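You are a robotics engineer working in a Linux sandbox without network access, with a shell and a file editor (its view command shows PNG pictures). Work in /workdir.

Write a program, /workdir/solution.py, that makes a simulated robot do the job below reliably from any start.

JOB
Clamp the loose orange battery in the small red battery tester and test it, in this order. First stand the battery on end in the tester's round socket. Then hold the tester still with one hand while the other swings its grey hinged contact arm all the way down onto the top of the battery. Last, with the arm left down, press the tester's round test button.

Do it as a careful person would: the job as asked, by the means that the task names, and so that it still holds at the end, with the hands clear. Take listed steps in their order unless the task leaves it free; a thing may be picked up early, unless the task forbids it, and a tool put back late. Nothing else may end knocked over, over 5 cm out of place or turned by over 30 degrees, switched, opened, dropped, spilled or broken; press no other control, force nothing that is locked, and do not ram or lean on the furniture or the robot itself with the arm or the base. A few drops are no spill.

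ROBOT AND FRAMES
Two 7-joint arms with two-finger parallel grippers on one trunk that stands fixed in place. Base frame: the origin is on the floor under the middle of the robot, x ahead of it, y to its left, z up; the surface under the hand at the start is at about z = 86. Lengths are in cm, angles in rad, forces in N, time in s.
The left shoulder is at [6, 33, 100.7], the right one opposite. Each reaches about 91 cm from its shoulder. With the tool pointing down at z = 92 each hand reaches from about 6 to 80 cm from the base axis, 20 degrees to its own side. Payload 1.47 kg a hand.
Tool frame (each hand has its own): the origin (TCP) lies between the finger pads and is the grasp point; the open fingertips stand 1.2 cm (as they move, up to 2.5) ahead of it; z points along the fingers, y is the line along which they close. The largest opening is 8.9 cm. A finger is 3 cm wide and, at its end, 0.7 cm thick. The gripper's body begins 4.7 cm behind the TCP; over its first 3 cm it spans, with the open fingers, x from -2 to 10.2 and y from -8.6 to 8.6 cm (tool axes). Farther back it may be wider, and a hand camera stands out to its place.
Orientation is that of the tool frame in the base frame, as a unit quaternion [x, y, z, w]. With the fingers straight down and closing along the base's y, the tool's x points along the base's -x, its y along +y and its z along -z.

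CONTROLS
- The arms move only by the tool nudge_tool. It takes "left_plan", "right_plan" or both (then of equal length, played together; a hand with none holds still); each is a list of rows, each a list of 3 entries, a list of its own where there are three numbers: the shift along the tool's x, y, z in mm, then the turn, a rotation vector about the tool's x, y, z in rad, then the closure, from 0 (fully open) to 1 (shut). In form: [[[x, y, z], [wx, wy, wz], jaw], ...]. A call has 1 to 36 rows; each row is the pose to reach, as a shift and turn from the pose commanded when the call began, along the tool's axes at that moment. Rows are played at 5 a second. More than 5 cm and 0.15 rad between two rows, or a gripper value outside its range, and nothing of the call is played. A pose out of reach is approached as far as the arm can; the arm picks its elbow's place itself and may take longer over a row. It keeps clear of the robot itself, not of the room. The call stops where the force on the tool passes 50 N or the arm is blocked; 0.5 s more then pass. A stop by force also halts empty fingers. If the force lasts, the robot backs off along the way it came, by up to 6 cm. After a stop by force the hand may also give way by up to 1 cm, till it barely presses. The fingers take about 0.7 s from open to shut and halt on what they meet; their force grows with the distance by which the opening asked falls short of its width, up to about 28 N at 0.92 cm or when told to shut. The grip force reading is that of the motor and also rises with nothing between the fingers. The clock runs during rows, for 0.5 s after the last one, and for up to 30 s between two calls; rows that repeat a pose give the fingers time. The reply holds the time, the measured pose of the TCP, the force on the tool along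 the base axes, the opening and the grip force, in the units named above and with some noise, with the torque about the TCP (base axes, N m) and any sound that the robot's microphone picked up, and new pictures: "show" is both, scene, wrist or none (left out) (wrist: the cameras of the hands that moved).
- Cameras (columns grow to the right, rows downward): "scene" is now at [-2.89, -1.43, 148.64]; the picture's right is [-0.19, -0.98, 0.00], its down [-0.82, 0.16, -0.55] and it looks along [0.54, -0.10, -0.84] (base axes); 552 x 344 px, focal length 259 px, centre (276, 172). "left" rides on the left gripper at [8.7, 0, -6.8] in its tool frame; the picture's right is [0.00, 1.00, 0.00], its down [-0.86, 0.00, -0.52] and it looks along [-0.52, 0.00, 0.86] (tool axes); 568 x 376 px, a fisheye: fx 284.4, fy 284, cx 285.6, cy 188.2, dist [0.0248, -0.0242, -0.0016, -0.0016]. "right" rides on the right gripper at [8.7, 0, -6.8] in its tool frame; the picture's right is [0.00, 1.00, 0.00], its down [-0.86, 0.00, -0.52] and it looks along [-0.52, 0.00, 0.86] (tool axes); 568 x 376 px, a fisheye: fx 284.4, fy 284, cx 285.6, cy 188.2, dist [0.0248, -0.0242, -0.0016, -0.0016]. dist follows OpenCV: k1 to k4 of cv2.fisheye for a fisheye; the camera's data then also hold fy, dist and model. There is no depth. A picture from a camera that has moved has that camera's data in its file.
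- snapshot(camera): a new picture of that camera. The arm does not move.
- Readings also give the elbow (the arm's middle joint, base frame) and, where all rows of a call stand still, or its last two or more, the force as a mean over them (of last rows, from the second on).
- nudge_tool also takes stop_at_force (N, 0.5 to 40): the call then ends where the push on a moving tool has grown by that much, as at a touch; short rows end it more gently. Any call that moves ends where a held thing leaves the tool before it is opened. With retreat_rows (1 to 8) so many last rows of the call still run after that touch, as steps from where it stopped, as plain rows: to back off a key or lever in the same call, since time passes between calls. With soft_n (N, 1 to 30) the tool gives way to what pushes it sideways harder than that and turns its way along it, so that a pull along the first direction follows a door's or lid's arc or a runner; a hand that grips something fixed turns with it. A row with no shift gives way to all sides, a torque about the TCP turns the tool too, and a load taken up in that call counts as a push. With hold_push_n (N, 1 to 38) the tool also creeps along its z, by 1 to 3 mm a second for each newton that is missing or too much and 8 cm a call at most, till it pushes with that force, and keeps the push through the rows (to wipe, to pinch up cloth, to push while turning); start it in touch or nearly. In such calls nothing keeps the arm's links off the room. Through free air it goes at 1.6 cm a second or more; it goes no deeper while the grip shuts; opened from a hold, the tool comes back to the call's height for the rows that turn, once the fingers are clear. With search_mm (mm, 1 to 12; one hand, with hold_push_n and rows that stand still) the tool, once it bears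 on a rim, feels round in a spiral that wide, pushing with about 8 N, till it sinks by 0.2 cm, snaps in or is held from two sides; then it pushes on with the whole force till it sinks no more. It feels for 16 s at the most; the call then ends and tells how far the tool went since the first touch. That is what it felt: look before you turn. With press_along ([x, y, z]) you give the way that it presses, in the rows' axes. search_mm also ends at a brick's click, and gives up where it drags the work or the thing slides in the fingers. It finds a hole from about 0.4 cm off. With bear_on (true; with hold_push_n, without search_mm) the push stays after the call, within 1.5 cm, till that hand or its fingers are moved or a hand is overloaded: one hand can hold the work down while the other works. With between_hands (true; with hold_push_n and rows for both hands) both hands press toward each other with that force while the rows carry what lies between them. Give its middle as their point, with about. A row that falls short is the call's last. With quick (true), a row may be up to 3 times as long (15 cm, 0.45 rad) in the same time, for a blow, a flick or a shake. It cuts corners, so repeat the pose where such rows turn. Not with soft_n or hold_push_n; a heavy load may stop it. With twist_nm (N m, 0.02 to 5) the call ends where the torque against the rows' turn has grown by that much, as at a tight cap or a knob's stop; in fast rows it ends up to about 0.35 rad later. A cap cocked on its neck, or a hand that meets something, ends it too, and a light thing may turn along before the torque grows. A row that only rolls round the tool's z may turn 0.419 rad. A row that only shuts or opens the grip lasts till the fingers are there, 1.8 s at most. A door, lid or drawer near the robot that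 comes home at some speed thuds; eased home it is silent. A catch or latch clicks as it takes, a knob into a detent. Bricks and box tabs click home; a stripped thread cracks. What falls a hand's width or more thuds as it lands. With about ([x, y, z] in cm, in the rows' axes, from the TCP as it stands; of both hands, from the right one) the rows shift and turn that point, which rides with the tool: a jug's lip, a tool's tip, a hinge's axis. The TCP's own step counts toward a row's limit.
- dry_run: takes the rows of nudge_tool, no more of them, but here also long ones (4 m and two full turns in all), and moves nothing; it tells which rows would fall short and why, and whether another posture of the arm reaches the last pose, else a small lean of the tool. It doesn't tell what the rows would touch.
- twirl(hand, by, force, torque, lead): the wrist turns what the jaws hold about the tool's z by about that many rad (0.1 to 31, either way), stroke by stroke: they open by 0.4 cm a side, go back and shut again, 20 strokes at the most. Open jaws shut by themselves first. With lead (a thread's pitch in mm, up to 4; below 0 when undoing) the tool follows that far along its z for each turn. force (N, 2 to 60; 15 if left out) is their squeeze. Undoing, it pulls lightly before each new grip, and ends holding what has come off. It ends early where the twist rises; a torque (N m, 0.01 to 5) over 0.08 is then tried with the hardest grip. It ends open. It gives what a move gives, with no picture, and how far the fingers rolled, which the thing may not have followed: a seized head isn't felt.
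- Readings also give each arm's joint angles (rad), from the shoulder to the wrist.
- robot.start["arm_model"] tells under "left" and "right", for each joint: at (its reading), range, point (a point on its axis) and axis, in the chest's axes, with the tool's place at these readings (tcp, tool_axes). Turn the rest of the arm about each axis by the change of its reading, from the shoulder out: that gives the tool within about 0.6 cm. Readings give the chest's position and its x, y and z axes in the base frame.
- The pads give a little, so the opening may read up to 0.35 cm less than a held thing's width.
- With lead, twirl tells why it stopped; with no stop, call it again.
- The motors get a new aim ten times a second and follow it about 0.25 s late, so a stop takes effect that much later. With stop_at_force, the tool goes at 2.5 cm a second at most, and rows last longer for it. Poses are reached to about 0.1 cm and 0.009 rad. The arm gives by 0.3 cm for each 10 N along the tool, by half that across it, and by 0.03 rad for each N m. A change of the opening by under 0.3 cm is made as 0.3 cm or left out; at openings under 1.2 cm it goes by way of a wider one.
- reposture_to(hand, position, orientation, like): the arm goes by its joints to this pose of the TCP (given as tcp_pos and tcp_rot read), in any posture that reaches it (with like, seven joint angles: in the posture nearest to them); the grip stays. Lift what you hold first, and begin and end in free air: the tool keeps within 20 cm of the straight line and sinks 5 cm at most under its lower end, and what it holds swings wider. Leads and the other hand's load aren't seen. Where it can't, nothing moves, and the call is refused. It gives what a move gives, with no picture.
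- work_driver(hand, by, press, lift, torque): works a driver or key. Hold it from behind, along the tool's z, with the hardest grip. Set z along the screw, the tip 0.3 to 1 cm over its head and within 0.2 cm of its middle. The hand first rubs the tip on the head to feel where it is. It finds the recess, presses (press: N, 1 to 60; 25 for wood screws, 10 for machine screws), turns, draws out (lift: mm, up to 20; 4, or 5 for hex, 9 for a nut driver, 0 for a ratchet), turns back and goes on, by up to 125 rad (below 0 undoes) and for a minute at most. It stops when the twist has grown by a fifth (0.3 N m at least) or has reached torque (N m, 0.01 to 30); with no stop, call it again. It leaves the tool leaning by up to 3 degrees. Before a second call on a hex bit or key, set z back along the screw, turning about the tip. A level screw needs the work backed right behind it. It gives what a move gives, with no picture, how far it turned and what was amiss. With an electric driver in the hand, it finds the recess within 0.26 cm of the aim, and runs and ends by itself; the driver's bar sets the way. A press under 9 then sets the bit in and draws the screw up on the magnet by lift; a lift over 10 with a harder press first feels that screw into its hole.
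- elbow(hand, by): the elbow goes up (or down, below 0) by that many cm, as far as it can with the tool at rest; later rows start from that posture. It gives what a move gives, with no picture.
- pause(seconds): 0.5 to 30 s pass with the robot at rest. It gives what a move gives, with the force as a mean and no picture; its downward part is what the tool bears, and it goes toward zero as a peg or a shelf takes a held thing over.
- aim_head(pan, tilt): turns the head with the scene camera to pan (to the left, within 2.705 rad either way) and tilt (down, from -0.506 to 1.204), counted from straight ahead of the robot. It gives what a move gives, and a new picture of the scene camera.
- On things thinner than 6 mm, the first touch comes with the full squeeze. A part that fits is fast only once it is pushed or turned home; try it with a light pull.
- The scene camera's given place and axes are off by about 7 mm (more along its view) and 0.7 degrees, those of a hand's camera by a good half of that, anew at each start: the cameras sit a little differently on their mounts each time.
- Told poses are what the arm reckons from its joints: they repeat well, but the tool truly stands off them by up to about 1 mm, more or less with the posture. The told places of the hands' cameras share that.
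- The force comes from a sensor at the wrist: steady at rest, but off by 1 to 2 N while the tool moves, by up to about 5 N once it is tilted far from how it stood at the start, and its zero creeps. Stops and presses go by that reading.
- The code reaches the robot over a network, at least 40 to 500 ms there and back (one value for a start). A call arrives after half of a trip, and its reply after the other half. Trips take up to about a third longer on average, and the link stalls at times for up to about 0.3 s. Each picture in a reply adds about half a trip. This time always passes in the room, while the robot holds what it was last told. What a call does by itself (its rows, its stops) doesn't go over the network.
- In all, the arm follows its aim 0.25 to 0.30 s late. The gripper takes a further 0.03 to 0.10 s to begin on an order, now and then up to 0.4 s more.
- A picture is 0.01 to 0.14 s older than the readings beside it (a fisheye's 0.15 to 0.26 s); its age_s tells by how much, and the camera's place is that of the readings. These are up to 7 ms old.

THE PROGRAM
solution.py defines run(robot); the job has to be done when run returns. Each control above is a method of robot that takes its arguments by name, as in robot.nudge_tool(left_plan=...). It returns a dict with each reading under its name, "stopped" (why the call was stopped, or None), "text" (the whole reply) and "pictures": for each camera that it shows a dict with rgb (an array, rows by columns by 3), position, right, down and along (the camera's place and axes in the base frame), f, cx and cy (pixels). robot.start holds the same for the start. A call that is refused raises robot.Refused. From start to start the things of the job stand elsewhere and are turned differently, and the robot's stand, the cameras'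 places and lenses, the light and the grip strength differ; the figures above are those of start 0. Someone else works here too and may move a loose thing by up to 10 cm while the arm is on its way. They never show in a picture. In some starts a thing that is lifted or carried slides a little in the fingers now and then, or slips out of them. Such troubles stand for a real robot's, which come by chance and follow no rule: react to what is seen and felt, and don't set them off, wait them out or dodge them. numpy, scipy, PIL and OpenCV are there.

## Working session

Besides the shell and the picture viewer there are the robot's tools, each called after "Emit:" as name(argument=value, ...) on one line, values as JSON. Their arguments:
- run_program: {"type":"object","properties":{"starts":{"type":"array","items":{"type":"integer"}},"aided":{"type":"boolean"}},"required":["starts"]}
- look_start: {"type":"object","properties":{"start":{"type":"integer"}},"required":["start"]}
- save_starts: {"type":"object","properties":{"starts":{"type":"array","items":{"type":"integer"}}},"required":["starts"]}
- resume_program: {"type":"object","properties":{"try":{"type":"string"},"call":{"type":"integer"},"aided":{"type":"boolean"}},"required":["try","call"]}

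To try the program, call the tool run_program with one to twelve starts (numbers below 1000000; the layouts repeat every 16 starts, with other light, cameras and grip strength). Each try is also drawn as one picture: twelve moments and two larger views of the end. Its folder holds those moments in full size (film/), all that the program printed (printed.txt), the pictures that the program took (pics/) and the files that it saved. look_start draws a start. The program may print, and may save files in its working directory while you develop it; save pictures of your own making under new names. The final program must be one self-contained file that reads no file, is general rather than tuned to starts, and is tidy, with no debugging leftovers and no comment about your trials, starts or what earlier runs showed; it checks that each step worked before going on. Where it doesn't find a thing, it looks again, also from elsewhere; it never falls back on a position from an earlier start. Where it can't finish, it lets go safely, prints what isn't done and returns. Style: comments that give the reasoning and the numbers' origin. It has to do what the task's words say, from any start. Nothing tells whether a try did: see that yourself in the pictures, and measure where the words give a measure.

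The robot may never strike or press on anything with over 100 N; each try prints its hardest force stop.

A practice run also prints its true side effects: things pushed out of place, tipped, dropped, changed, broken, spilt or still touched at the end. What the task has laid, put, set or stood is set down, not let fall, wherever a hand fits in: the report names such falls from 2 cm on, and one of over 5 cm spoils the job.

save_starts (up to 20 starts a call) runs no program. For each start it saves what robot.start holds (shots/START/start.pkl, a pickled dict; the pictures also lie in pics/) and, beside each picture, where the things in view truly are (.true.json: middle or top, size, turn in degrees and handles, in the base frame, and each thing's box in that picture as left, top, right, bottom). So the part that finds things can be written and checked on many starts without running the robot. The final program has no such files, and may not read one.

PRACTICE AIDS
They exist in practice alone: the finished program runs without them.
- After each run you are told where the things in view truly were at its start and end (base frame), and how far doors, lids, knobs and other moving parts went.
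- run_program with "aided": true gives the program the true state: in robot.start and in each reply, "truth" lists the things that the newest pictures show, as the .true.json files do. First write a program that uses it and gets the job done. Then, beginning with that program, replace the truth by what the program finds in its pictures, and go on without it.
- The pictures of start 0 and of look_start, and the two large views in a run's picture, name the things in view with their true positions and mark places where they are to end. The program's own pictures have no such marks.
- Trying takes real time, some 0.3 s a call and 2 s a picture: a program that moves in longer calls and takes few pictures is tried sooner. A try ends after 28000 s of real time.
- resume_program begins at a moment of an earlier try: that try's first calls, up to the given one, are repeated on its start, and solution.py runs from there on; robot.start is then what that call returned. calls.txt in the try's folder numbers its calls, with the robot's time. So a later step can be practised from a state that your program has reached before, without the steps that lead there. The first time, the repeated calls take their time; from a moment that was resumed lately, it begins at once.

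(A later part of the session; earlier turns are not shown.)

View /workdir/view/m.png

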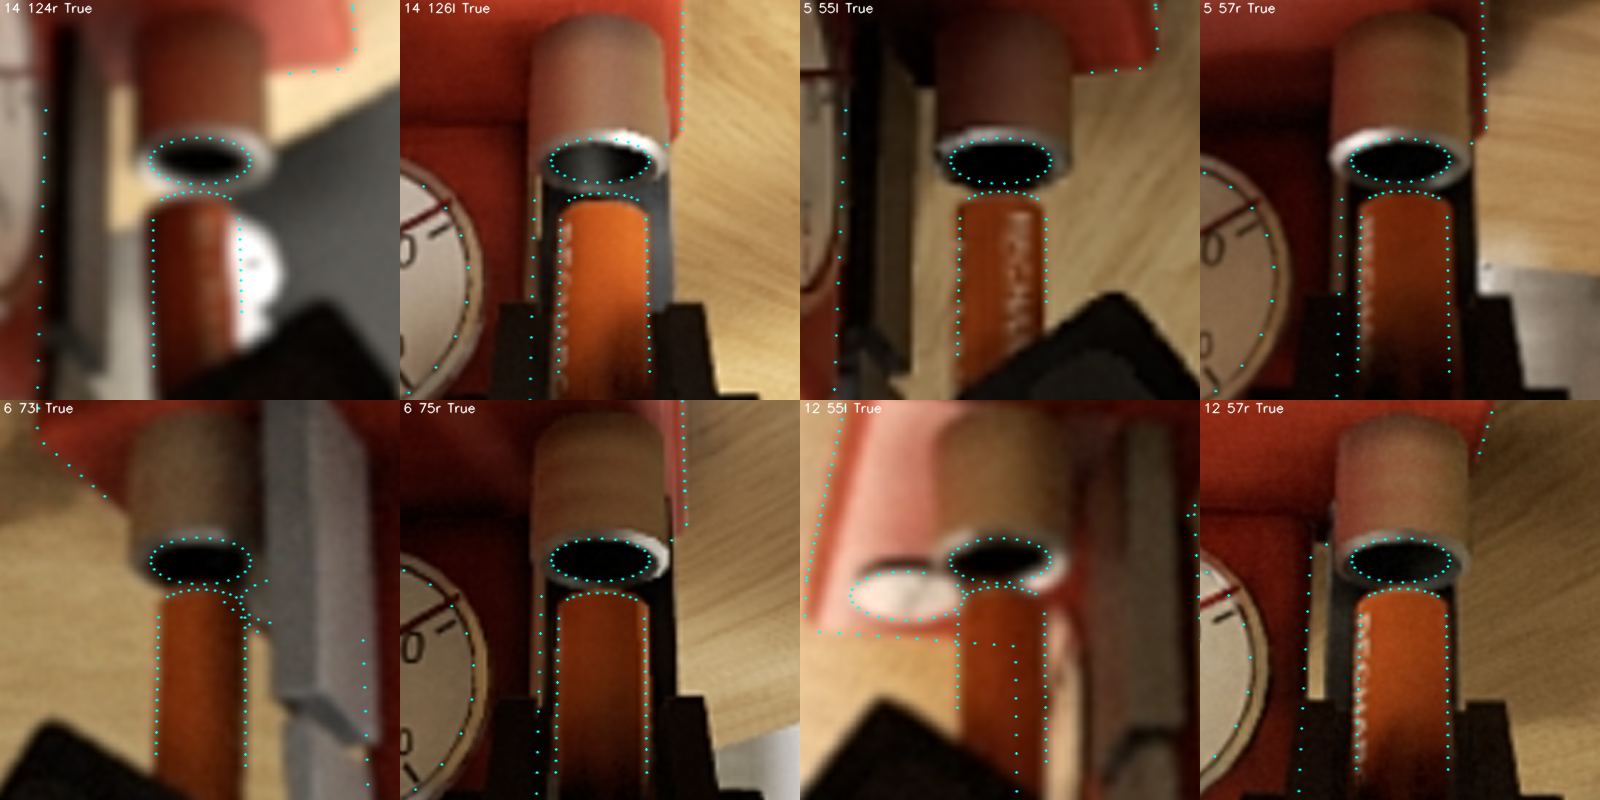

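```bash
cd /workdir && ls && ls src dev runs && wc -l src/* && cat src/00_head.py src/10_geom.py src/20_kin.py
```

```text
dev
pics
runs
shots
solution.py
src
src_old
start0
view
dev:
S.py
aided_job.py
build.sh
cam.py
col.py
d.py
dims.py
ed.py
grip.py
m1.py
masks.py
mont.py
t1.py
t2.py
t3.py
t4.py
t5.py
t6.py
tr.sh
trace.py
tri.py
x0.py
x1.py

runs:
002_start0
003_start5
004_start0
005_start1
006_start1
007_start1
008_start1
009_start1
010_start1
010_start2
010_start3
011_start3
012_start1
013_start3
014_start2
015_start4
015_start5
015_start6
015_start7
016_start6
017_start10
017_start11
017_start12
017_start13
017_start14
017_start6
017_start8
017_start9

src:
00_head.py
10_geom.py
20_kin.py
30_vision.py
40_arm.py
45_plans.py
50_job.py
   49 src/00_head.py
   52 src/10_geom.py
  132 src/20_kin.py
  490 src/30_vision.py
   82 src/40_arm.py
  162 src/45_plans.py
  405 src/50_job.py
 1372 total
"""Clamp the orange battery in the red battery tester and test it."""
import itertools
from collections import namedtuple

import cv2
import numpy as np
from scipy import ndimage
from scipy.spatial.transform import Rotation

SIDES = ("left", "right")
X, Y, Z = np.eye(3)

PLATE = np.array([[-4.97, -3.22, 0.1], [4.97, 3.22, 1.58]])
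HOUSING = np.array([[-1.9, 1.27, 1.2], [4.97, 3.22, 8.49]])
POST = np.array([[-4.6, 0.95, 1.6], [-2.4, 1.55, 7.2]])
CUP = np.array([[-4.5, -1.75, 1.6], [-2.5, 0.25, 3.8]])
EDGE_RADIUS = 0.33
DIAL, DIAL_RADIUS = np.array([1.5, 1.19, 5.19]), 2.5
BUTTON, BUTTON_RADIUS = np.array([2.0, -1.45, 1.92]), 1.1
SOCKET, SOCKET_BORE = np.array([-3.5, -0.75, 3.8]), 0.8
SOCKET_FLOOR = 1.9
HINGE = np.array([-3.5, 1.25, 7.2])
# The contact arm as it lies shut, from its hinge.
LEVER = np.array([[-1.1, -4.8, -0.2], [1.1, 0.0, 0.2]])
LEVER_OPEN, LEVER_DOWN = 95.0, 4.0
CELL_RADIUS, CELL_HALF = 0.71, 2.5
CELL_WIDTH = 2 * CELL_RADIUS
CELL_TOP = np.r_[SOCKET[:2], SOCKET_FLOOR + 2 * CELL_HALF + 0.05]
PINCH_SPOT = CELL_HALF - 1.15
SAFE_DEPTH = 1.0
SLEEVE, SLEEVE_RADIUS = np.array([-2.42, 1.25]), 0.68

FULL_OPENING = 8.9
# The fingertips' two rounded corners: centres (tool axes, jaws nearly shut) and radius.
TIP_CORNERS = np.array([[-1.25, 0, 2.15], [1.25, 0, 2.15]])
TIP_RADIUS = 0.35
TIP_THICKNESS = 0.7
CAMERA_PLACE = np.array([8.7, 0, -6.8])


class Trouble(Exception):
    """A step didn't work; the message says what was seen or felt.

    The step is tried again, unless the trouble is final or names an earlier one to go back to.
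    """

    def __init__(self, message, back_to=None, final=False):
        super().__init__(message)
        self.back_to, self.final = back_to, final
# ---------------------------------------------------------------- geometry (poses are 4 x 4)

def unit(v):
    v = np.asarray(v, float)
    return v / np.maximum(np.linalg.norm(v, axis=-1, keepdims=True), 1e-12)


def turn(axis, degrees):
    return Rotation.from_rotvec(np.radians(degrees) * axis).as_matrix()


def pose(place, axes=np.eye(3)):
    result = np.eye(4)
    result[:3, :3], result[:3, 3] = axes, place
    return result


def shifted(frame, by):
    return pose(frame[:3, 3] + by, frame[:3, :3])


def apart(first, second):
    """How far two poses differ: the shift, plus what the turn moves a point 5 cm out."""
    angle = Rotation.from_matrix(first[:3, :3] @ second[:3, :3].T).magnitude()
    return np.linalg.norm(first[:3, 3] - second[:3, 3]) + 5 * angle


def out_of(frame, points):
    return np.asarray(points) @ frame[:3, :3].T + frame[:3, 3]


def into(frame, points):
    return (np.asarray(points) - frame[:3, 3]) @ frame[:3, :3]


def leaning(heading, lean, camera_low=True):
    """Tool axes with the wrist leaning toward a heading and the jaws closing level (degrees)."""
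    down = np.diag([1.0, -1, -1] if camera_low else [-1.0, 1, -1])
    return turn(Z, heading) @ turn(Y, lean) @ down


def touching(axes, point, normal):
    """The pose at which the shut fingertips just touch a surface at this point."""
    inward = -normal @ axes
    # A tip edge that lies flat touches with its middle, a slanted one with its lower corner.
    slant = np.clip(inward * 8, -1, 1)
    tip = TIP_CORNERS[1] * [slant[0], 0, 1] + TIP_RADIUS * unit(inward * [1, 0, 1] + 0.05 * Z)
    return pose(point - axes @ (tip + TIP_THICKNESS * slant[1] * Y), axes)


def heading_of(direction):
    return np.degrees(np.arctan2(direction[1], direction[0]))
# ---------------------------------------------------------------- choosing postures

# One way to do a step with one arm: its key poses, the joints at each, the balls that the arm
# fills on the way, and how awkward it is.
Way = namedtuple("Way", "side poses joints balls cost")

# Balls that wrap the hand (x, y, z in tool axes, radius): fingers, linkage, body, plug, camera.
HAND_BALLS = np.array([[0, 0, 0.5, 2.6], [0, 3.5, -5.5, 3.6], [0, -3.5, -5.5, 3.6],
                       [0, 0, -10.5, 5.5], [0, 0, -17, 5.5], [-4.6, 0, -10.3, 2.8],
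                       [9.3, 0, -8.2, 2.6]])
# Radii along the arm: upper arm (2), elbow, forearm (4), wrist (2).
LINK_RADII = np.array([7, 7, 8, 6.5, 5.5, 5.5, 6, 6.5, 5.5])
BALL_RADII = np.r_[LINK_RADII, HAND_BALLS[:, 3]]
# Elbow up and a little outward, wrist bent a right angle: far from all limits.
EASY_JOINTS = np.array([0.9, -0.3, -0.4, 1.8, 0.0, 1.5, 0.0])
EASY_WEIGHTS = np.array([0.3, 0.3, 0.5, 0.3, 0.3, 0.3, 0.02])


class Chain:
    """An arm's kinematics from robot.start, for many postures at once."""

    def __init__(self, start, side):
        model = start["arm_model"][side]
        chest = pose(start["chest position"], np.transpose(start["chest axes"]))
        self.side = side
        self.zero = np.array(model["at"])
        self.low, self.high = np.transpose(model["range"])
        self.points = out_of(chest, model["point"])
        self.axes = unit(np.array(model["axis"]) @ chest[:3, :3].T)
        self.tool = chest @ pose(model["tcp"], np.transpose(model["tool_axes"]))

    def forward(self, joints):
        """Tool poses, and a point on each joint's axis with its direction."""
        frame = np.tile(np.eye(4), (len(joints), 1, 1))
        step = frame.copy()
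        points, axes = [], []
        for angles, point, axis in zip((joints - self.zero).T, self.points, self.axes):
            points.append(frame[:, :3, :3] @ point + frame[:, :3, 3])
            axes.append(frame[:, :3, :3] @ axis)
            step[:, :3, :3] = Rotation.from_rotvec(angles[:, None] * axis).as_matrix()
            step[:, :3, 3] = point - step[:, :3, :3] @ point
            frame = frame @ step
        return frame @ self.tool, np.stack(points, 1), np.stack(axes, 1)

    def cramp(self, joints):
        """How far each joint is inside the last 0.5 rad of its range, signed."""
        return joints - np.clip(joints, self.low + 0.5, self.high - 0.5)

    def solve(self, goals, seeds, rounds):
        """Damped least squares; the spare freedom stays near the seed and off the limits."""
        joints, lever = seeds.copy(), 30.0      # 30 cm of shift weigh as much as 1 rad
        for left in range(rounds, -1, -1):
            tools, points, axes = self.forward(joints)
            twist = Rotation.from_matrix(goals[:, :3, :3] @ tools[:, :3, :3].swapaxes(1, 2))
            error = np.c_[(goals - tools)[:, :3, 3] / lever, twist.as_rotvec()]
            if not left:
                return joints, np.linalg.norm(error, axis=1) < 0.005
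            rows = np.concatenate([np.cross(axes, tools[:, None, :3, 3] - points) / lever, axes], 2)
            drift = (0.2 * EASY_WEIGHTS * (seeds - joints) - 0.6 * self.cramp(joints)) * (left > 3)
            error -= np.einsum("nj,nji->ni", drift, rows)
            normal = rows.swapaxes(1, 2) @ rows + 0.003 * np.eye(6)
            step = drift + (rows @ np.linalg.solve(normal, error[..., None]))[..., 0]
            step /= np.maximum(1, np.abs(step).max(1, keepdims=True) / 0.4)
            joints = np.clip(joints + step, self.low + 0.12, self.high - 0.12)

    def balls(self, joints):
        """Centres of the balls of BALL_RADII."""
        tools, points, axes = self.forward(joints)
        shoulder, upper, elbow, wrist = points[:, 1:5].swapaxes(0, 1)
        knee = wrist + axes[:, 4] * np.sum((elbow - wrist) * axes[:, 4], 1, keepdims=True)
        heel = points[:, 6] + axes[:, 6] * np.sum((wrist - points[:, 6]) * axes[:, 6], 1,
                                                  keepdims=True)
        links = [(shoulder + upper) / 2, upper, elbow]
        links += [knee + (wrist - knee) * share for share in (0.2, 0.4, 0.6, 0.8, 1)] + [heel]
        hand = HAND_BALLS[:, :3] @ tools[:, :3, :3].swapaxes(1, 2) + tools[:, None, :3, 3]
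        return np.concatenate([np.stack(links, 1), hand], 1)

    def awkwardness(self, joints, balls, bench):
        """Postures cost for nearing a limit, the bench, the head's mast or the bench's far side."""
        links = balls[:, :len(LINK_RADII)]
        over_bench = links[..., 2] - LINK_RADII - bench
        off_mast = np.hypot(links[..., 0] + 4, links[..., 1]) - LINK_RADII
        # Nothing tells how tall the things beyond the work are, so links out there stay high.
        beyond = np.minimum(links[..., 0] + LINK_RADII - 68, 32 - over_bench)
        near = np.maximum(np.maximum(7 - over_bench, 10 - off_mast), beyond / 2).max(1)
        return ((joints - EASY_JOINTS) ** 2 @ EASY_WEIGHTS + 25 * (self.cramp(joints) ** 2).sum(1)
                + 0.15 * np.maximum(near, 0) ** 2)

    def ways(self, options, bench, shunned):
        """All ways through the options, the easiest first; ending near a shunned posture costs."""
        seeds = np.array([EASY_JOINTS + [-0.7 * swivel, 0, swivel, 0, 0, 0, roll]
                          for swivel in (-0.7, 0, 0.7) for roll in (-1.7, 1.7)])
        poses = np.repeat([keys for keys, _ in options], len(seeds), 0)
        cost = np.repeat([float(own) for _, own in options], len(seeds))
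        joints = np.tile(seeds, (len(options), 1))
        track, filled = [], []
        for goals in poses.swapaxes(0, 1):
            joints, reached = self.solve(goals, joints, 8 if track else 30)
            track.append(joints)
            filled.append(self.balls(joints))
            cost += np.where(reached, self.awkwardness(joints, filled[-1], bench), np.inf) \
                / poses.shape[1]
        for posture in shunned:
            cost += 3 * np.exp(-3 * ((joints - posture) ** 2).sum(1))
        track, filled = np.stack(track, 1), np.stack(filled, 1)
        return [Way(self.side, poses[i], track[i], filled[i], cost[i])
                for i in np.argsort(cost) if np.isfinite(cost[i])]


def clearance(balls, others):
    """Least gap between one arm's balls (key, ball, 3) and each of many (way, key, ball, 3)."""
    spans = np.linalg.norm(others[:, :, None, :, None] - balls[None, None, :, None, :], axis=-1)
    return (spans - BALL_RADII - BALL_RADII[:, None]).min((1, 2, 3, 4))


def best_pairs(firsts, seconds):
    """For each way of one arm the best way of the other at the same time: (cost, first, second)."""
    pairs = []
    if seconds:
        balls = np.array([way.balls for way in seconds])
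        costs = np.array([way.cost for way in seconds])
        for first in firsts:
            gaps = clearance(first.balls, balls)
            total = first.cost + costs + 0.4 * np.maximum(5 - gaps, 0) ** 2
            best = np.argmin(total)
            if gaps[best] > 0.5:
                pairs.append((total[best], first, seconds[best]))
    return pairs


def cheapest(pairs):
    return min(pairs, key=lambda pair: pair[0])[1:] if pairs else None
```

```bash
cd /workdir && cat src/30_vision.py
```

```text
# ---------------------------------------------------------------- pictures

# Kinds of edge, each sought in its own layer. R - G parts the tester's paint, and the battery's
# sleeve, from wood, white and grey, and hardly sees shadows on wood; G parts white from red;
# G - B parts orange from red.
PAINT, WHITE, ORANGE, ORANGE_ON_RED = range(4)


def ramp(values, zero, one):
    return np.clip((values - zero) / (one - zero), 0, 1)


class View:
    """A picture with its lens, its camera's told pose and soft masks of the colours sought."""

    def __init__(self, camera, picture):
        self.camera = camera
        axes = np.c_[picture["right"], picture["down"], picture["along"]]
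        self.told = pose(picture["position"], Rotation.from_matrix(axes).as_matrix())
        self.focal = np.array([picture["f"], picture.get("fy", picture["f"])])
        self.centre = np.array([picture["cx"], picture["cy"]])
        self.fisheye = picture["dist"] if picture.get("model") == "fisheye" else None
        rgb = cv2.GaussianBlur(np.asarray(picture["rgb"], np.float32), (0, 0), 0.6)
        red, green, blue = rgb.transpose(2, 0, 1)
        self.layers = (red - green, green, red - green, green - blue)
        hue, vivid, value = cv2.cvtColor(rgb / 255, cv2.COLOR_RGB2HSV).transpose(2, 0, 1)
        hue = (hue + 180) % 360 - 180
        # Hues: the tester's red 10, the battery's orange 23, wood 37 degrees, all lower in
        # shade. Saturation: both paints 0.8, wood 0.5.
        self.lit = ramp(np.maximum(value, 1.6 * value * vivid), 0.17, 0.23)
        self.red = ramp(np.abs(hue), 21, 16) * ramp(vivid, 0.35, 0.5) * self.lit
        self.orange = (ramp(hue - 4 * value, 11, 15) * ramp(hue, 34, 29) * self.lit
                       * ramp(vivid + 0.25 * value, 0.77, 0.9)
                       * ramp(green / (red + 1) - 0.2 * value, 0.52, 0.44))
        self.pale = ramp(vivid, 0.38, 0.24) * ramp(value, 0.12, 0.2)

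    def radius(self, angle):
        """How far from the centre, in focal lengths, a ray at this angle lands."""
        if self.fisheye is None:
            return np.tan(np.minimum(angle, 1.4))
        angle = np.minimum(angle, 1.4)
        return angle * np.polyval([*self.fisheye[::-1], 1], angle ** 2)

    def project(self, eye, points):
        local = into(eye, points)
        aside = np.maximum(np.linalg.norm(local[..., :2], axis=-1, keepdims=True), 1e-9)
        radius = self.radius(np.arctan2(aside, local[..., 2:]))
        return self.centre + self.focal * local[..., :2] * radius / aside

    def rays(self, eye, pixels):
        flat = (pixels - self.centre) / self.focal
        table = np.linspace(0, 1.4, 300)
        angle = np.interp(np.linalg.norm(flat, axis=-1, keepdims=True), self.radius(table), table)
        return np.concatenate([unit(flat) * np.sin(angle), np.cos(angle)], -1) @ eye[:3, :3].T

    def at_height(self, eye, pixels, height):
        rays = self.rays(eye, pixels)
        return eye[:3, 3] + rays * (height - eye[2, 3]) / np.minimum(rays[..., 2:], -0.02)


def sample(layer, pixels):
    return ndimage.map_coordinates(layer, [pixels[..., 1], pixels[..., 0]], order=1)


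def blobs(mask, least):
    """The pixels (column, row) of each patch of the mask, the largest first."""
    labels, _ = ndimage.label(mask)
    sizes = np.bincount(labels.ravel())[1:]
    return [np.argwhere(labels == i + 1)[:, ::-1].astype(float)
            for i in np.argsort(-sizes)[:12] if sizes[i] >= least]


def within_reach(place):
    return 15 < place[0] < 75 and abs(place[1]) < 60


# ---------------------------------------------------------------- what the things look like

def box_depth(origin, rays, box):
    """How far each ray goes before it enters the box; infinite if it misses."""
    ends = (box[:, None] - origin) / np.where(np.abs(rays) < 1e-9, 1e-9, rays)
    enter, leave = ends.min(0).max(1), ends.max(0).min(1)
    return np.where((enter < leave) & (enter > 0), enter, np.inf)


def lever_frame(angle):
    return pose(HINGE, turn(X, -angle))


def tester_depths(origin, rays, lever):
    """Depths along rays, in the tester's frame, to its red parts, its grey ones and its socket."""
    inset = np.array([[0.08], [-0.08]])     # the rounded edges stand back from the boxes
    red = np.minimum(box_depth(origin, rays, PLATE + inset),
                     box_depth(origin, rays, HOUSING + inset))
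    hinge = lever_frame(lever)
    grey = np.minimum(box_depth(origin, rays, POST),
                      box_depth(into(hinge, origin), rays @ hinge[:3, :3], LEVER))
    return red, grey, box_depth(origin, rays, CUP)


def red_silhouette(origin, rays, lever):
    """Which rays, in the tester's frame, end on its red paint."""
    red, grey, cup = tester_depths(origin, rays, lever)
    spots = origin + rays * np.minimum(red, 1e3)[:, None]
    return ((red < np.minimum(grey, cup))
            & (np.linalg.norm((spots - BUTTON) * [1, 1, 0.7], axis=1) > BUTTON_RADIUS + 0.1)
            & ((np.linalg.norm(spots - DIAL, axis=1) > DIAL_RADIUS + 0.25)
               | (spots[:, 1] > HOUSING[0, 1] + 0.2)))


def match_tester(view, eye, frame, lever):
    """Slides the tester's paint, drawn at this pose, over the picture's red: (overlap, pose)."""
    middle = out_of(frame, 4 * Z)
    # Cells of 0.5 cm: 8 cm each way hold the drawing, 4 more are for sliding it.
    cell = 0.5 * view.focal[0] / np.linalg.norm(middle - eye[:3, 3])
    grid = view.project(eye, middle) + cell * np.mgrid[-24:25, -24:25].transpose(1, 2, 0)
    rays = view.rays(eye, grid[8:-8, 8:-8].reshape(-1, 2)) @ frame[:3, :3]
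    drawn = red_silhouette(into(frame, eye[:3, 3]), rays, lever).reshape(33, 33)
    border = ndimage.binary_dilation(drawn, iterations=3) & ~drawn
    both, shown, spilt = (
        cv2.matchTemplate(np.float32(sample(layer, grid)), np.float32(shape), cv2.TM_CCORR)
        for layer, shape in ((view.red, drawn), (view.lit, drawn), (view.red, border)))
    # What black fingers hide doesn't count against a match, up to a third of it.
    overlap = both / (np.maximum(shown, 0.67 * drawn.sum()) + spilt + 1)
    i, j = np.unravel_index(np.argmax(overlap), overlap.shape)
    return overlap[i, j], shifted(frame, view.at_height(eye, grid[16 + i, 16 + j], middle[2]) - middle)


def tester_guesses(view, eye, bench, lever):
    """Rough (overlap, x, y, yaw) of the tester round each solid red patch, the best first."""
    guesses = []
    for patch in blobs(ndimage.binary_opening(view.red > 0.5, iterations=3), 40)[:6]:
        middle = view.at_height(eye, patch.mean(0), bench + 3)
        if within_reach(middle):
            matches = [match_tester(view, eye, pose(middle - 3 * Z, turn(Z, yaw)), lever)
                       for yaw in range(0, 360, 10)]
            # Perspective changes with the place, so the best are drawn again where they landed.
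            for _, frame in sorted(matches, key=lambda match: -match[0])[:6]:
                overlap, frame = match_tester(view, eye, frame, lever)
                if overlap > 0.5:
                    guesses.append((overlap, *frame[:2, 3], np.radians(heading_of(frame[:, 0]))))
    return sorted(guesses, reverse=True)


def circle(first, second, count, span=np.pi):
    angles = ((np.arange(count) + 0.5) / count * 2 - 1)[:, None] * span
    return np.cos(angles) * first + np.sin(angles) * second


def rounded_outline(origin, box):
    """Points and outward normals of a rounded box's outline as seen from the origin."""
    core = box + [[EDGE_RADIUS], [-EDGE_RADIUS]]
    points, normals = [], []
    for along, side_a, side_b in itertools.product(range(3), (0, 1), (0, 1)):
        a, b = (along + 1) % 3, (along + 2) % 3
        line = np.zeros((int(np.ptp(core[:, along]) / 0.4) + 1, 3))
        line[:, along] = np.linspace(*core[:, along], len(line))
        line[:, a], line[:, b] = core[side_a, a], core[side_b, b]
        normal = unit(np.cross(np.eye(3)[along], origin - line[0]))
        normal *= np.sign(normal[a]) * (2 * side_a - 1)
        if normal[b] * (2 * side_b - 1) > 0:
            points.append(line + EDGE_RADIUS * normal)
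            normals.append(np.tile(normal, (len(line), 1)))
    return np.concatenate(points), np.concatenate(normals)


def tester_edges(origin, lever):
    """Its visible edges: points, the directions in which their layers fall, and those layers."""
    parts = []
    for box in (PLATE, HOUSING):
        points, normals = rounded_outline(origin, box)
        beside = tester_depths(origin, unit(points + 0.25 * normals - origin), lever)
        within = tester_depths(origin, unit(points - 0.2 * normals - origin), lever)
        clear = (np.isinf(beside[0]) & np.isinf(beside[2])
                 & (np.minimum(*within[1:]) > np.linalg.norm(points - origin, axis=1)))
        parts.append((points[clear], normals[clear], np.full(clear.sum(), PAINT)))
    # White discs on red, and the socket's dark bore within its bright rim.
    for middle, radius, face, sign in ((BUTTON, BUTTON_RADIUS, Z, 1), (DIAL, DIAL_RADIUS, -Y, 1),
                                       (SOCKET, SOCKET_BORE, Z, -1)):
        spokes = circle(X, np.cross(face, X), 24)
        points = middle + radius * spokes
        nearest = np.min(tester_depths(origin, unit(points - origin), lever), axis=0)
        clear = ((nearest > np.linalg.norm(points - origin, axis=1) - 0.05)
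                 & (unit(origin - middle) @ face > 0.4))
        parts.append((points[clear], sign * spokes[clear], np.full(clear.sum(), WHITE)))
    return [np.concatenate(column) for column in zip(*parts)]


def cell_edges(origin):
    """The outline of the orange sleeve in the battery's frame: points and outward normals."""
    facing = unit(origin * [0, 1, 1])
    aside = np.cross(X, facing)
    length = np.linspace(SLEEVE[0] + 0.15, SLEEVE[1] - 0.15, 20)[:, None] * X
    arc = SLEEVE_RADIUS * circle(facing, aside, 10, 1.0)
    points = [length + SLEEVE_RADIUS * aside, length - SLEEVE_RADIUS * aside,
              arc + SLEEVE[0] * X, arc + SLEEVE[1] * X]
    return np.concatenate(points), np.repeat([aside, -aside, -X, X], [20, 20, 10, 10], axis=0)


def cell_scores(view, eye, middles, axes):
    """How well each pose explains the picture, up to 1: orange on the sleeve, none round it."""
    facing = eye[:3, 3] - middles
    aside = unit(np.cross(axes, facing))
    facing = np.cross(aside, axes)

    def mean(layer, along, across):
        along, across = (grid.reshape(-1, 1, 1) for grid in np.meshgrid(along, across))
        bulge = np.sqrt(np.maximum(CELL_RADIUS ** 2 - across ** 2, 0))
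        spots = middles + along * axes + across * aside + bulge * facing
        return sample(layer, view.project(eye, spots)).mean(0)

    length, width = np.linspace(SLEEVE[0] + 0.2, SLEEVE[1] - 0.2, 7), (-0.45, 0, 0.45)
    return (0.85 * mean(view.orange, length, width)
            + 0.15 * mean(view.pale, SLEEVE[1] + np.array([0.35, 0.75]), width)
            - 0.7 * mean(view.orange, length, (-1.05, 1.05))
            - 0.3 * mean(view.orange, SLEEVE + [-0.4, 0.4], width))


# ---------------------------------------------------------------- where the things are

# The state: the tester (x, y, z of the bench, yaw); the battery's middle, heading and rise, from
# the bench or in the tool that holds it; for each side the camera's error on its mount (shift,
# turn) and the shift by which the tool truly stands off its told place.
TESTER, CELL = np.arange(0, 4), np.arange(4, 9)
MOUNT = {"left": np.arange(9, 15), "right": np.arange(15, 21)}
SAG = {"left": np.arange(21, 24), "right": np.arange(24, 27)}
SAG_SPREAD = 0.05
# Neighbouring edge points share their errors, so each counts as this coarse (pixels).
EDGE_SPREAD = 1.2

Fit = namedtuple("Fit", "share count state rows misses")


def tester_frame(state):
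    return pose(state[TESTER[:3]], turn(Z, np.degrees(state[TESTER[3]])))


def find_edges(view, pixels, normals, layers, reach):
    """Offsets along the normals to the steepest falls nearby, their weights, and which show."""
    steps = np.arange(-reach - 1.5, reach + 1.6, 0.5)
    spots = pixels[:, None] + steps[:, None] * normals[:, None]
    profile = np.choose(layers[:, None], [sample(layer, spots) for layer in view.layers])
    fall, steps = profile[:, :-4] - profile[:, 4:], steps[2:-2]
    peaks = (fall[:, 1:-1] >= fall[:, :-2]) & (fall[:, 1:-1] > fall[:, 2:])
    best = 1 + np.argmax(fall[:, 1:-1] * peaks * np.exp(-0.5 * (steps[1:-1] / reach) ** 2), 1)
    before, top, after = (fall[np.arange(len(fall)), best + k] for k in (-1, 0, 1))
    offsets = steps[best] + 0.25 * np.clip(
        (after - before) / np.maximum(2 * top - before - after, 1e-6), -1, 1)
    # Black fingers and the picture's border hide edges, and across the paint they make false ones.
    shows = sample(view.lit, pixels - 1.5 * normals) > 0.5
    for beyond in (2.5, offsets[:, None] + 2.5):
        shows &= (layers != PAINT) | (sample(view.lit, pixels + beyond * normals) > 0.5)
    return offsets, ramp(top, 5, 16) * (top >= np.maximum(before, after)) * shows, shows


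class Scene:
    """A Kalman filter over the things' poses and the cameras' errors, fed with model edges."""

    def __init__(self):
        self.state = np.zeros(27)
        self.state[TESTER[:3]] = 45, 0, 86      # the search begins in the middle of the reach
        # The mounts' spreads (0.4 cm, 0.4 degrees) and the sag's are the robot's stated ones.
        mount = [0.4] * 3 + [0.008] * 3
        self.spread = np.diag(np.square([50, 50, 0.7, 5] + [1] * 5 + 2 * mount + [SAG_SPREAD] * 6))
        self.lever = LEVER_OPEN
        self.holder = None
        self.state[CELL[:2]] = self.state[TESTER[:2]]
        self.release_cell()

    @property
    def bench(self):
        return self.state[TESTER[2]]

    @property
    def yaw(self):
        return np.degrees(self.state[TESTER[3]])

    @property
    def tester(self):
        return tester_frame(self.state)

    @property
    def cell(self):
        return self.cell_frame(self.state)

    def anchor(self, state):
        if self.holder is None:
            return pose(state[TESTER[2]] * Z)
        return shifted(self.holder.tool, state[SAG[self.holder.side]])

    def cell_frame(self, state):
        """The battery's pose; its x points to the plus end."""
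        heading, rise = np.degrees(state[CELL[3:]])
        return self.anchor(state) @ pose(state[CELL[:3]], turn(Z, heading) @ turn(Y, -rise))

    def eye(self, view, state=None):
        """Where the view's camera truly is."""
        if view.camera not in SIDES:
            return view.told
        state = self.state if state is None else state
        mount = state[MOUNT[view.camera]]
        error = pose(mount[:3], Rotation.from_rotvec(mount[3:]).as_matrix())
        return shifted(view.told @ error, state[SAG[view.camera]])

    def loosened(self, entries, spreads):
        spread = self.spread.copy()
        spread[entries, :] = spread[:, entries] = 0
        spread[entries, entries] = np.square(spreads)
        return spread

    def assume(self, entries, values, spreads):
        self.state[entries] = values
        self.spread = self.loosened(entries, spreads)

    def hold_cell(self, arm):
        """The jaws have shut on the battery, which centres it between the pads."""
        held = np.linalg.inv(arm.tool) @ self.cell
        self.holder = arm
        self.assume(CELL, [held[0, 3], 0, held[2, 3], 0, np.arctan2(held[2, 0], held[0, 0])],
                    [0.15, 0.03, 0.15, 0.015, 0.02])

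    def release_cell(self):
        """The battery is out of the hand; if it is needed again, it lies somewhere near."""
        place = self.cell[:2, 3]
        self.holder = None
        self.assume(CELL, [*place, CELL_RADIUS, 0, 0], [50, 50, 0.02, 3, 0.003])

    def posture_changed(self, side, by):
        """The sag belongs to a posture: it is forgotten as the joints move on (rad)."""
        keep = np.ones(len(self.state))
        keep[SAG[side]] = np.exp(-0.01 - by / 2)
        self.state *= keep
        self.spread = self.spread * np.outer(keep, keep) + np.diag(1 - keep ** 2) * SAG_SPREAD ** 2

    def fit(self, view, frame_of, edges_of, state, prior, spread):
        """Pulls a thing's edges onto the picture's, searching ever more narrowly."""
        firmness = np.linalg.inv(spread)

        def drawn(at, points):
            return view.project(self.eye(view, at), out_of(frame_of(at), points))

        for reach in (7, 5, 3, 2, 2):
            points, normals, layers = edges_of(frame_of(state), self.eye(view, state)[:3, 3])
            pixels = drawn(state, points)
            normals = unit(drawn(state, points + 0.02 * normals) - pixels)
            offsets, weights, shows = find_edges(view, pixels, normals, layers, reach)
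            rows = np.array([((drawn(state + nudge, points) - pixels) * normals).sum(1) * 1e4
                             for nudge in 1e-4 * np.eye(len(state))]).T
            misses = offsets
            for width in (reach, reach / 2, reach / 3, reach / 4):
                trust = weights / (1 + (misses / width) ** 2) / EDGE_SPREAD ** 2
                step = np.linalg.solve((rows.T * trust) @ rows + firmness,
                                       (rows.T * trust) @ offsets + firmness @ (prior - state))
                misses = offsets - rows @ step
            state = state + step
        count = np.sum((np.abs(misses) < 1.2) & (weights > 0.2))
        root = np.sqrt(trust)
        return Fit(count / max(shows.sum(), 1), count, state, rows * root[:, None], misses * root)

    def absorb(self, fit, loose_prior, loose_spread):
        """Takes a fit in, and tells whether the thing has moved (beyond 4 sigma) since the last."""
        def update(prior, spread):
            firmness = np.linalg.inv(spread)
            misses = fit.misses + fit.rows @ (fit.state - prior)
            spread = np.linalg.inv(fit.rows.T @ fit.rows + firmness)
            step = spread @ fit.rows.T @ misses
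            strain = np.sum((misses - fit.rows @ step) ** 2) + step @ firmness @ step
            return strain, prior + step, (spread + spread.T) / 2

        kept, fresh = update(self.state, self.spread), update(loose_prior, loose_spread)
        moved = kept[0] > fresh[0] + 16
        _, self.state, self.spread = fresh if moved else kept
        return moved

    def guessed(self, free, values):
        """The state with other values for two places and an angle, the angle kept in its turn."""
        state = self.state.copy()
        state[free] = values
        state[free[2]] -= 2 * np.pi * np.round((values[2] - self.state[free[2]]) / (2 * np.pi))
        return state

    def see_tester(self, view):
        """Whether the view shows the tester; if so its pose is brought up to date."""
        free = TESTER[[0, 1, 3]]
        loose = self.loosened(free, [3, 3, 0.5])

        def edges_of(frame, eye):
            return tester_edges(into(frame, eye), self.lever)

        def starts():
            yield self.state
            for guess in tester_guesses(view, self.eye(view), self.bench, self.lever)[:5]:
                yield self.guessed(free, guess[1:])

        # At the right pose three quarters of the edges or more are met, at wrong ones under half.
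        best = None
        for start in starts():
            fit = self.fit(view, tester_frame, edges_of, start, start, loose)
            if fit.count >= 45 and fit.share > (best.share if best else 0.62):
                best = fit
                if fit.share > 0.75:
                    break
        if best:
            self.absorb(best, best.state, loose)
        return best is not None

    def sleeve_edges(self, frame, eye):
        """The sleeve's edges that no holding finger hides, each with its layer."""
        points, normals = cell_edges(into(frame, eye))
        if self.holder:
            tool, sights = self.holder.tool, out_of(frame, points) - eye
            origin = into(tool, eye)
            # The upper half lies dark between the pads; from the side the nearer finger hides more.
            clear = points[:, 0] < 0.3
            if abs(origin[1]) > 3:
                finger = np.array([[-1.75, CELL_RADIUS, -3], [1.75, CELL_RADIUS + 1, 2.65]])
                finger[:, 1] *= np.sign(origin[1])
                clear &= np.isinf(box_depth(origin, unit(sights) @ tool[:3, :3], finger))
            points, normals = points[clear], normals[clear]
        rays = unit(out_of(frame, points + 0.2 * normals) - eye) @ self.tester[:3, :3]
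        on_red = red_silhouette(into(self.tester, eye), rays, self.lever)
        return points, normals, np.where(on_red, ORANGE_ON_RED, ORANGE)

    def scores(self, view, free, guesses):
        """The battery's scores with these entries of the state set to each guess."""
        cells = np.tile(self.state[CELL], (len(guesses), 1))
        cells[:, free - CELL[0]] = guesses
        heading, rise = cells[:, 3:].T
        axes = np.c_[np.cos(rise) * np.cos(heading), np.cos(rise) * np.sin(heading), np.sin(rise)]
        anchor = self.anchor(self.state)
        return cell_scores(view, self.eye(view), out_of(anchor, cells[:, :3]),
                           axes @ anchor[:3, :3].T)

    def see_lying_cell(self, view):
        """Whether the view shows the battery on the bench; tries all headings at all orange."""
        eye, free, guesses = self.eye(view), CELL[[0, 1, 3]], [self.state[CELL[[0, 1, 3]]]]
        headings = np.radians(np.arange(0, 360, 10))
        ahead = np.c_[np.cos(headings), np.sin(headings)]
        for patch in blobs(ndimage.binary_opening(view.orange > 0.5, np.ones((2, 2))), 12):
            middle = view.at_height(eye, patch.mean(0), self.bench + CELL_RADIUS)
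            # Beyond 48 cm it is under 8 pixels wide, and small coloured things look like it.
            if within_reach(middle) and np.linalg.norm(middle - eye[:3, 3]) < 48:
                for along, across in itertools.product((-0.5, 0, 0.5), (-0.2, 0, 0.2)):
                    places = (middle[:2] + (along - SLEEVE.mean()) * ahead
                              + across * ahead[:, ::-1] * [-1, 1])
                    guesses.extend(np.c_[places, headings])
        scores = self.scores(view, free, guesses)
        if scores.max() < 0.45:
            return False
        start = self.guessed(free, guesses[np.argmax(scores)])
        loose = self.loosened(free, [1, 1, 0.3])
        fit = self.fit(view, self.cell_frame, self.sleeve_edges, start, start, loose)
        if fit.count < 35:
            return False
        self.absorb(fit, fit.state, loose)
        return True

    def see_held_cell(self, view):
        """Whether the view shows the battery between the pads, where it may have slid or turned."""
        free = CELL[[0, 2, 4]]
        start, loose = self.state, self.spread
        # The holder's own camera looks along the pads' plane, so it only checks and refines.
        if view.camera != self.holder.side:
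            slides = np.mgrid[-1.6:1.61:0.2, -1.6:1.61:0.2, -0.6:0.61:0.1].reshape(3, -1).T
            scores = self.scores(view, free, start[free] + slides) - slides ** 2 @ [0.02, 0.02, 0.2]
            start = self.guessed(free, start[free] + slides[np.argmax(scores)])
            loose = self.loosened(free, [0.5, 0.5, 0.12])
        fit = self.fit(view, self.cell_frame, self.sleeve_edges, start, self.state, loose)
        if fit.count < 12 or fit.share < 0.55:
            return False
        self.absorb(fit, self.state, loose)
        return True

    def cell_in_socket(self, view):
        """Whether the sleeve's orange shows just over the socket's rim."""
        eye = self.eye(view)
        facing = unit(into(self.tester, eye[:3, 3]) * [1, 1, 0] - SOCKET * [1, 1, 0])
        spots = (SOCKET + SLEEVE_RADIUS * circle(facing, np.cross(Z, facing), 5, 0.8)
                 + np.linspace(0.4, 1.5, 4)[:, None, None] * Z)
        score = sample(view.orange, view.project(eye, out_of(self.tester, spots))).mean()
        print('   in socket', score)
        return True

    def lever_is_down(self, view):
        """Whether grey shows where the lowered contact arm would hide wood and red paint."""
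        face = np.mgrid[-0.6:0.61:0.3, -4.3:-2.4:0.3, 0.2:0.3].reshape(3, -1).T
        spots = out_of(self.tester @ lever_frame(LEVER_DOWN), face)
        score = sample(view.pale, view.project(self.eye(view), spots)).mean()
        print('   lever', score)
        return True
```

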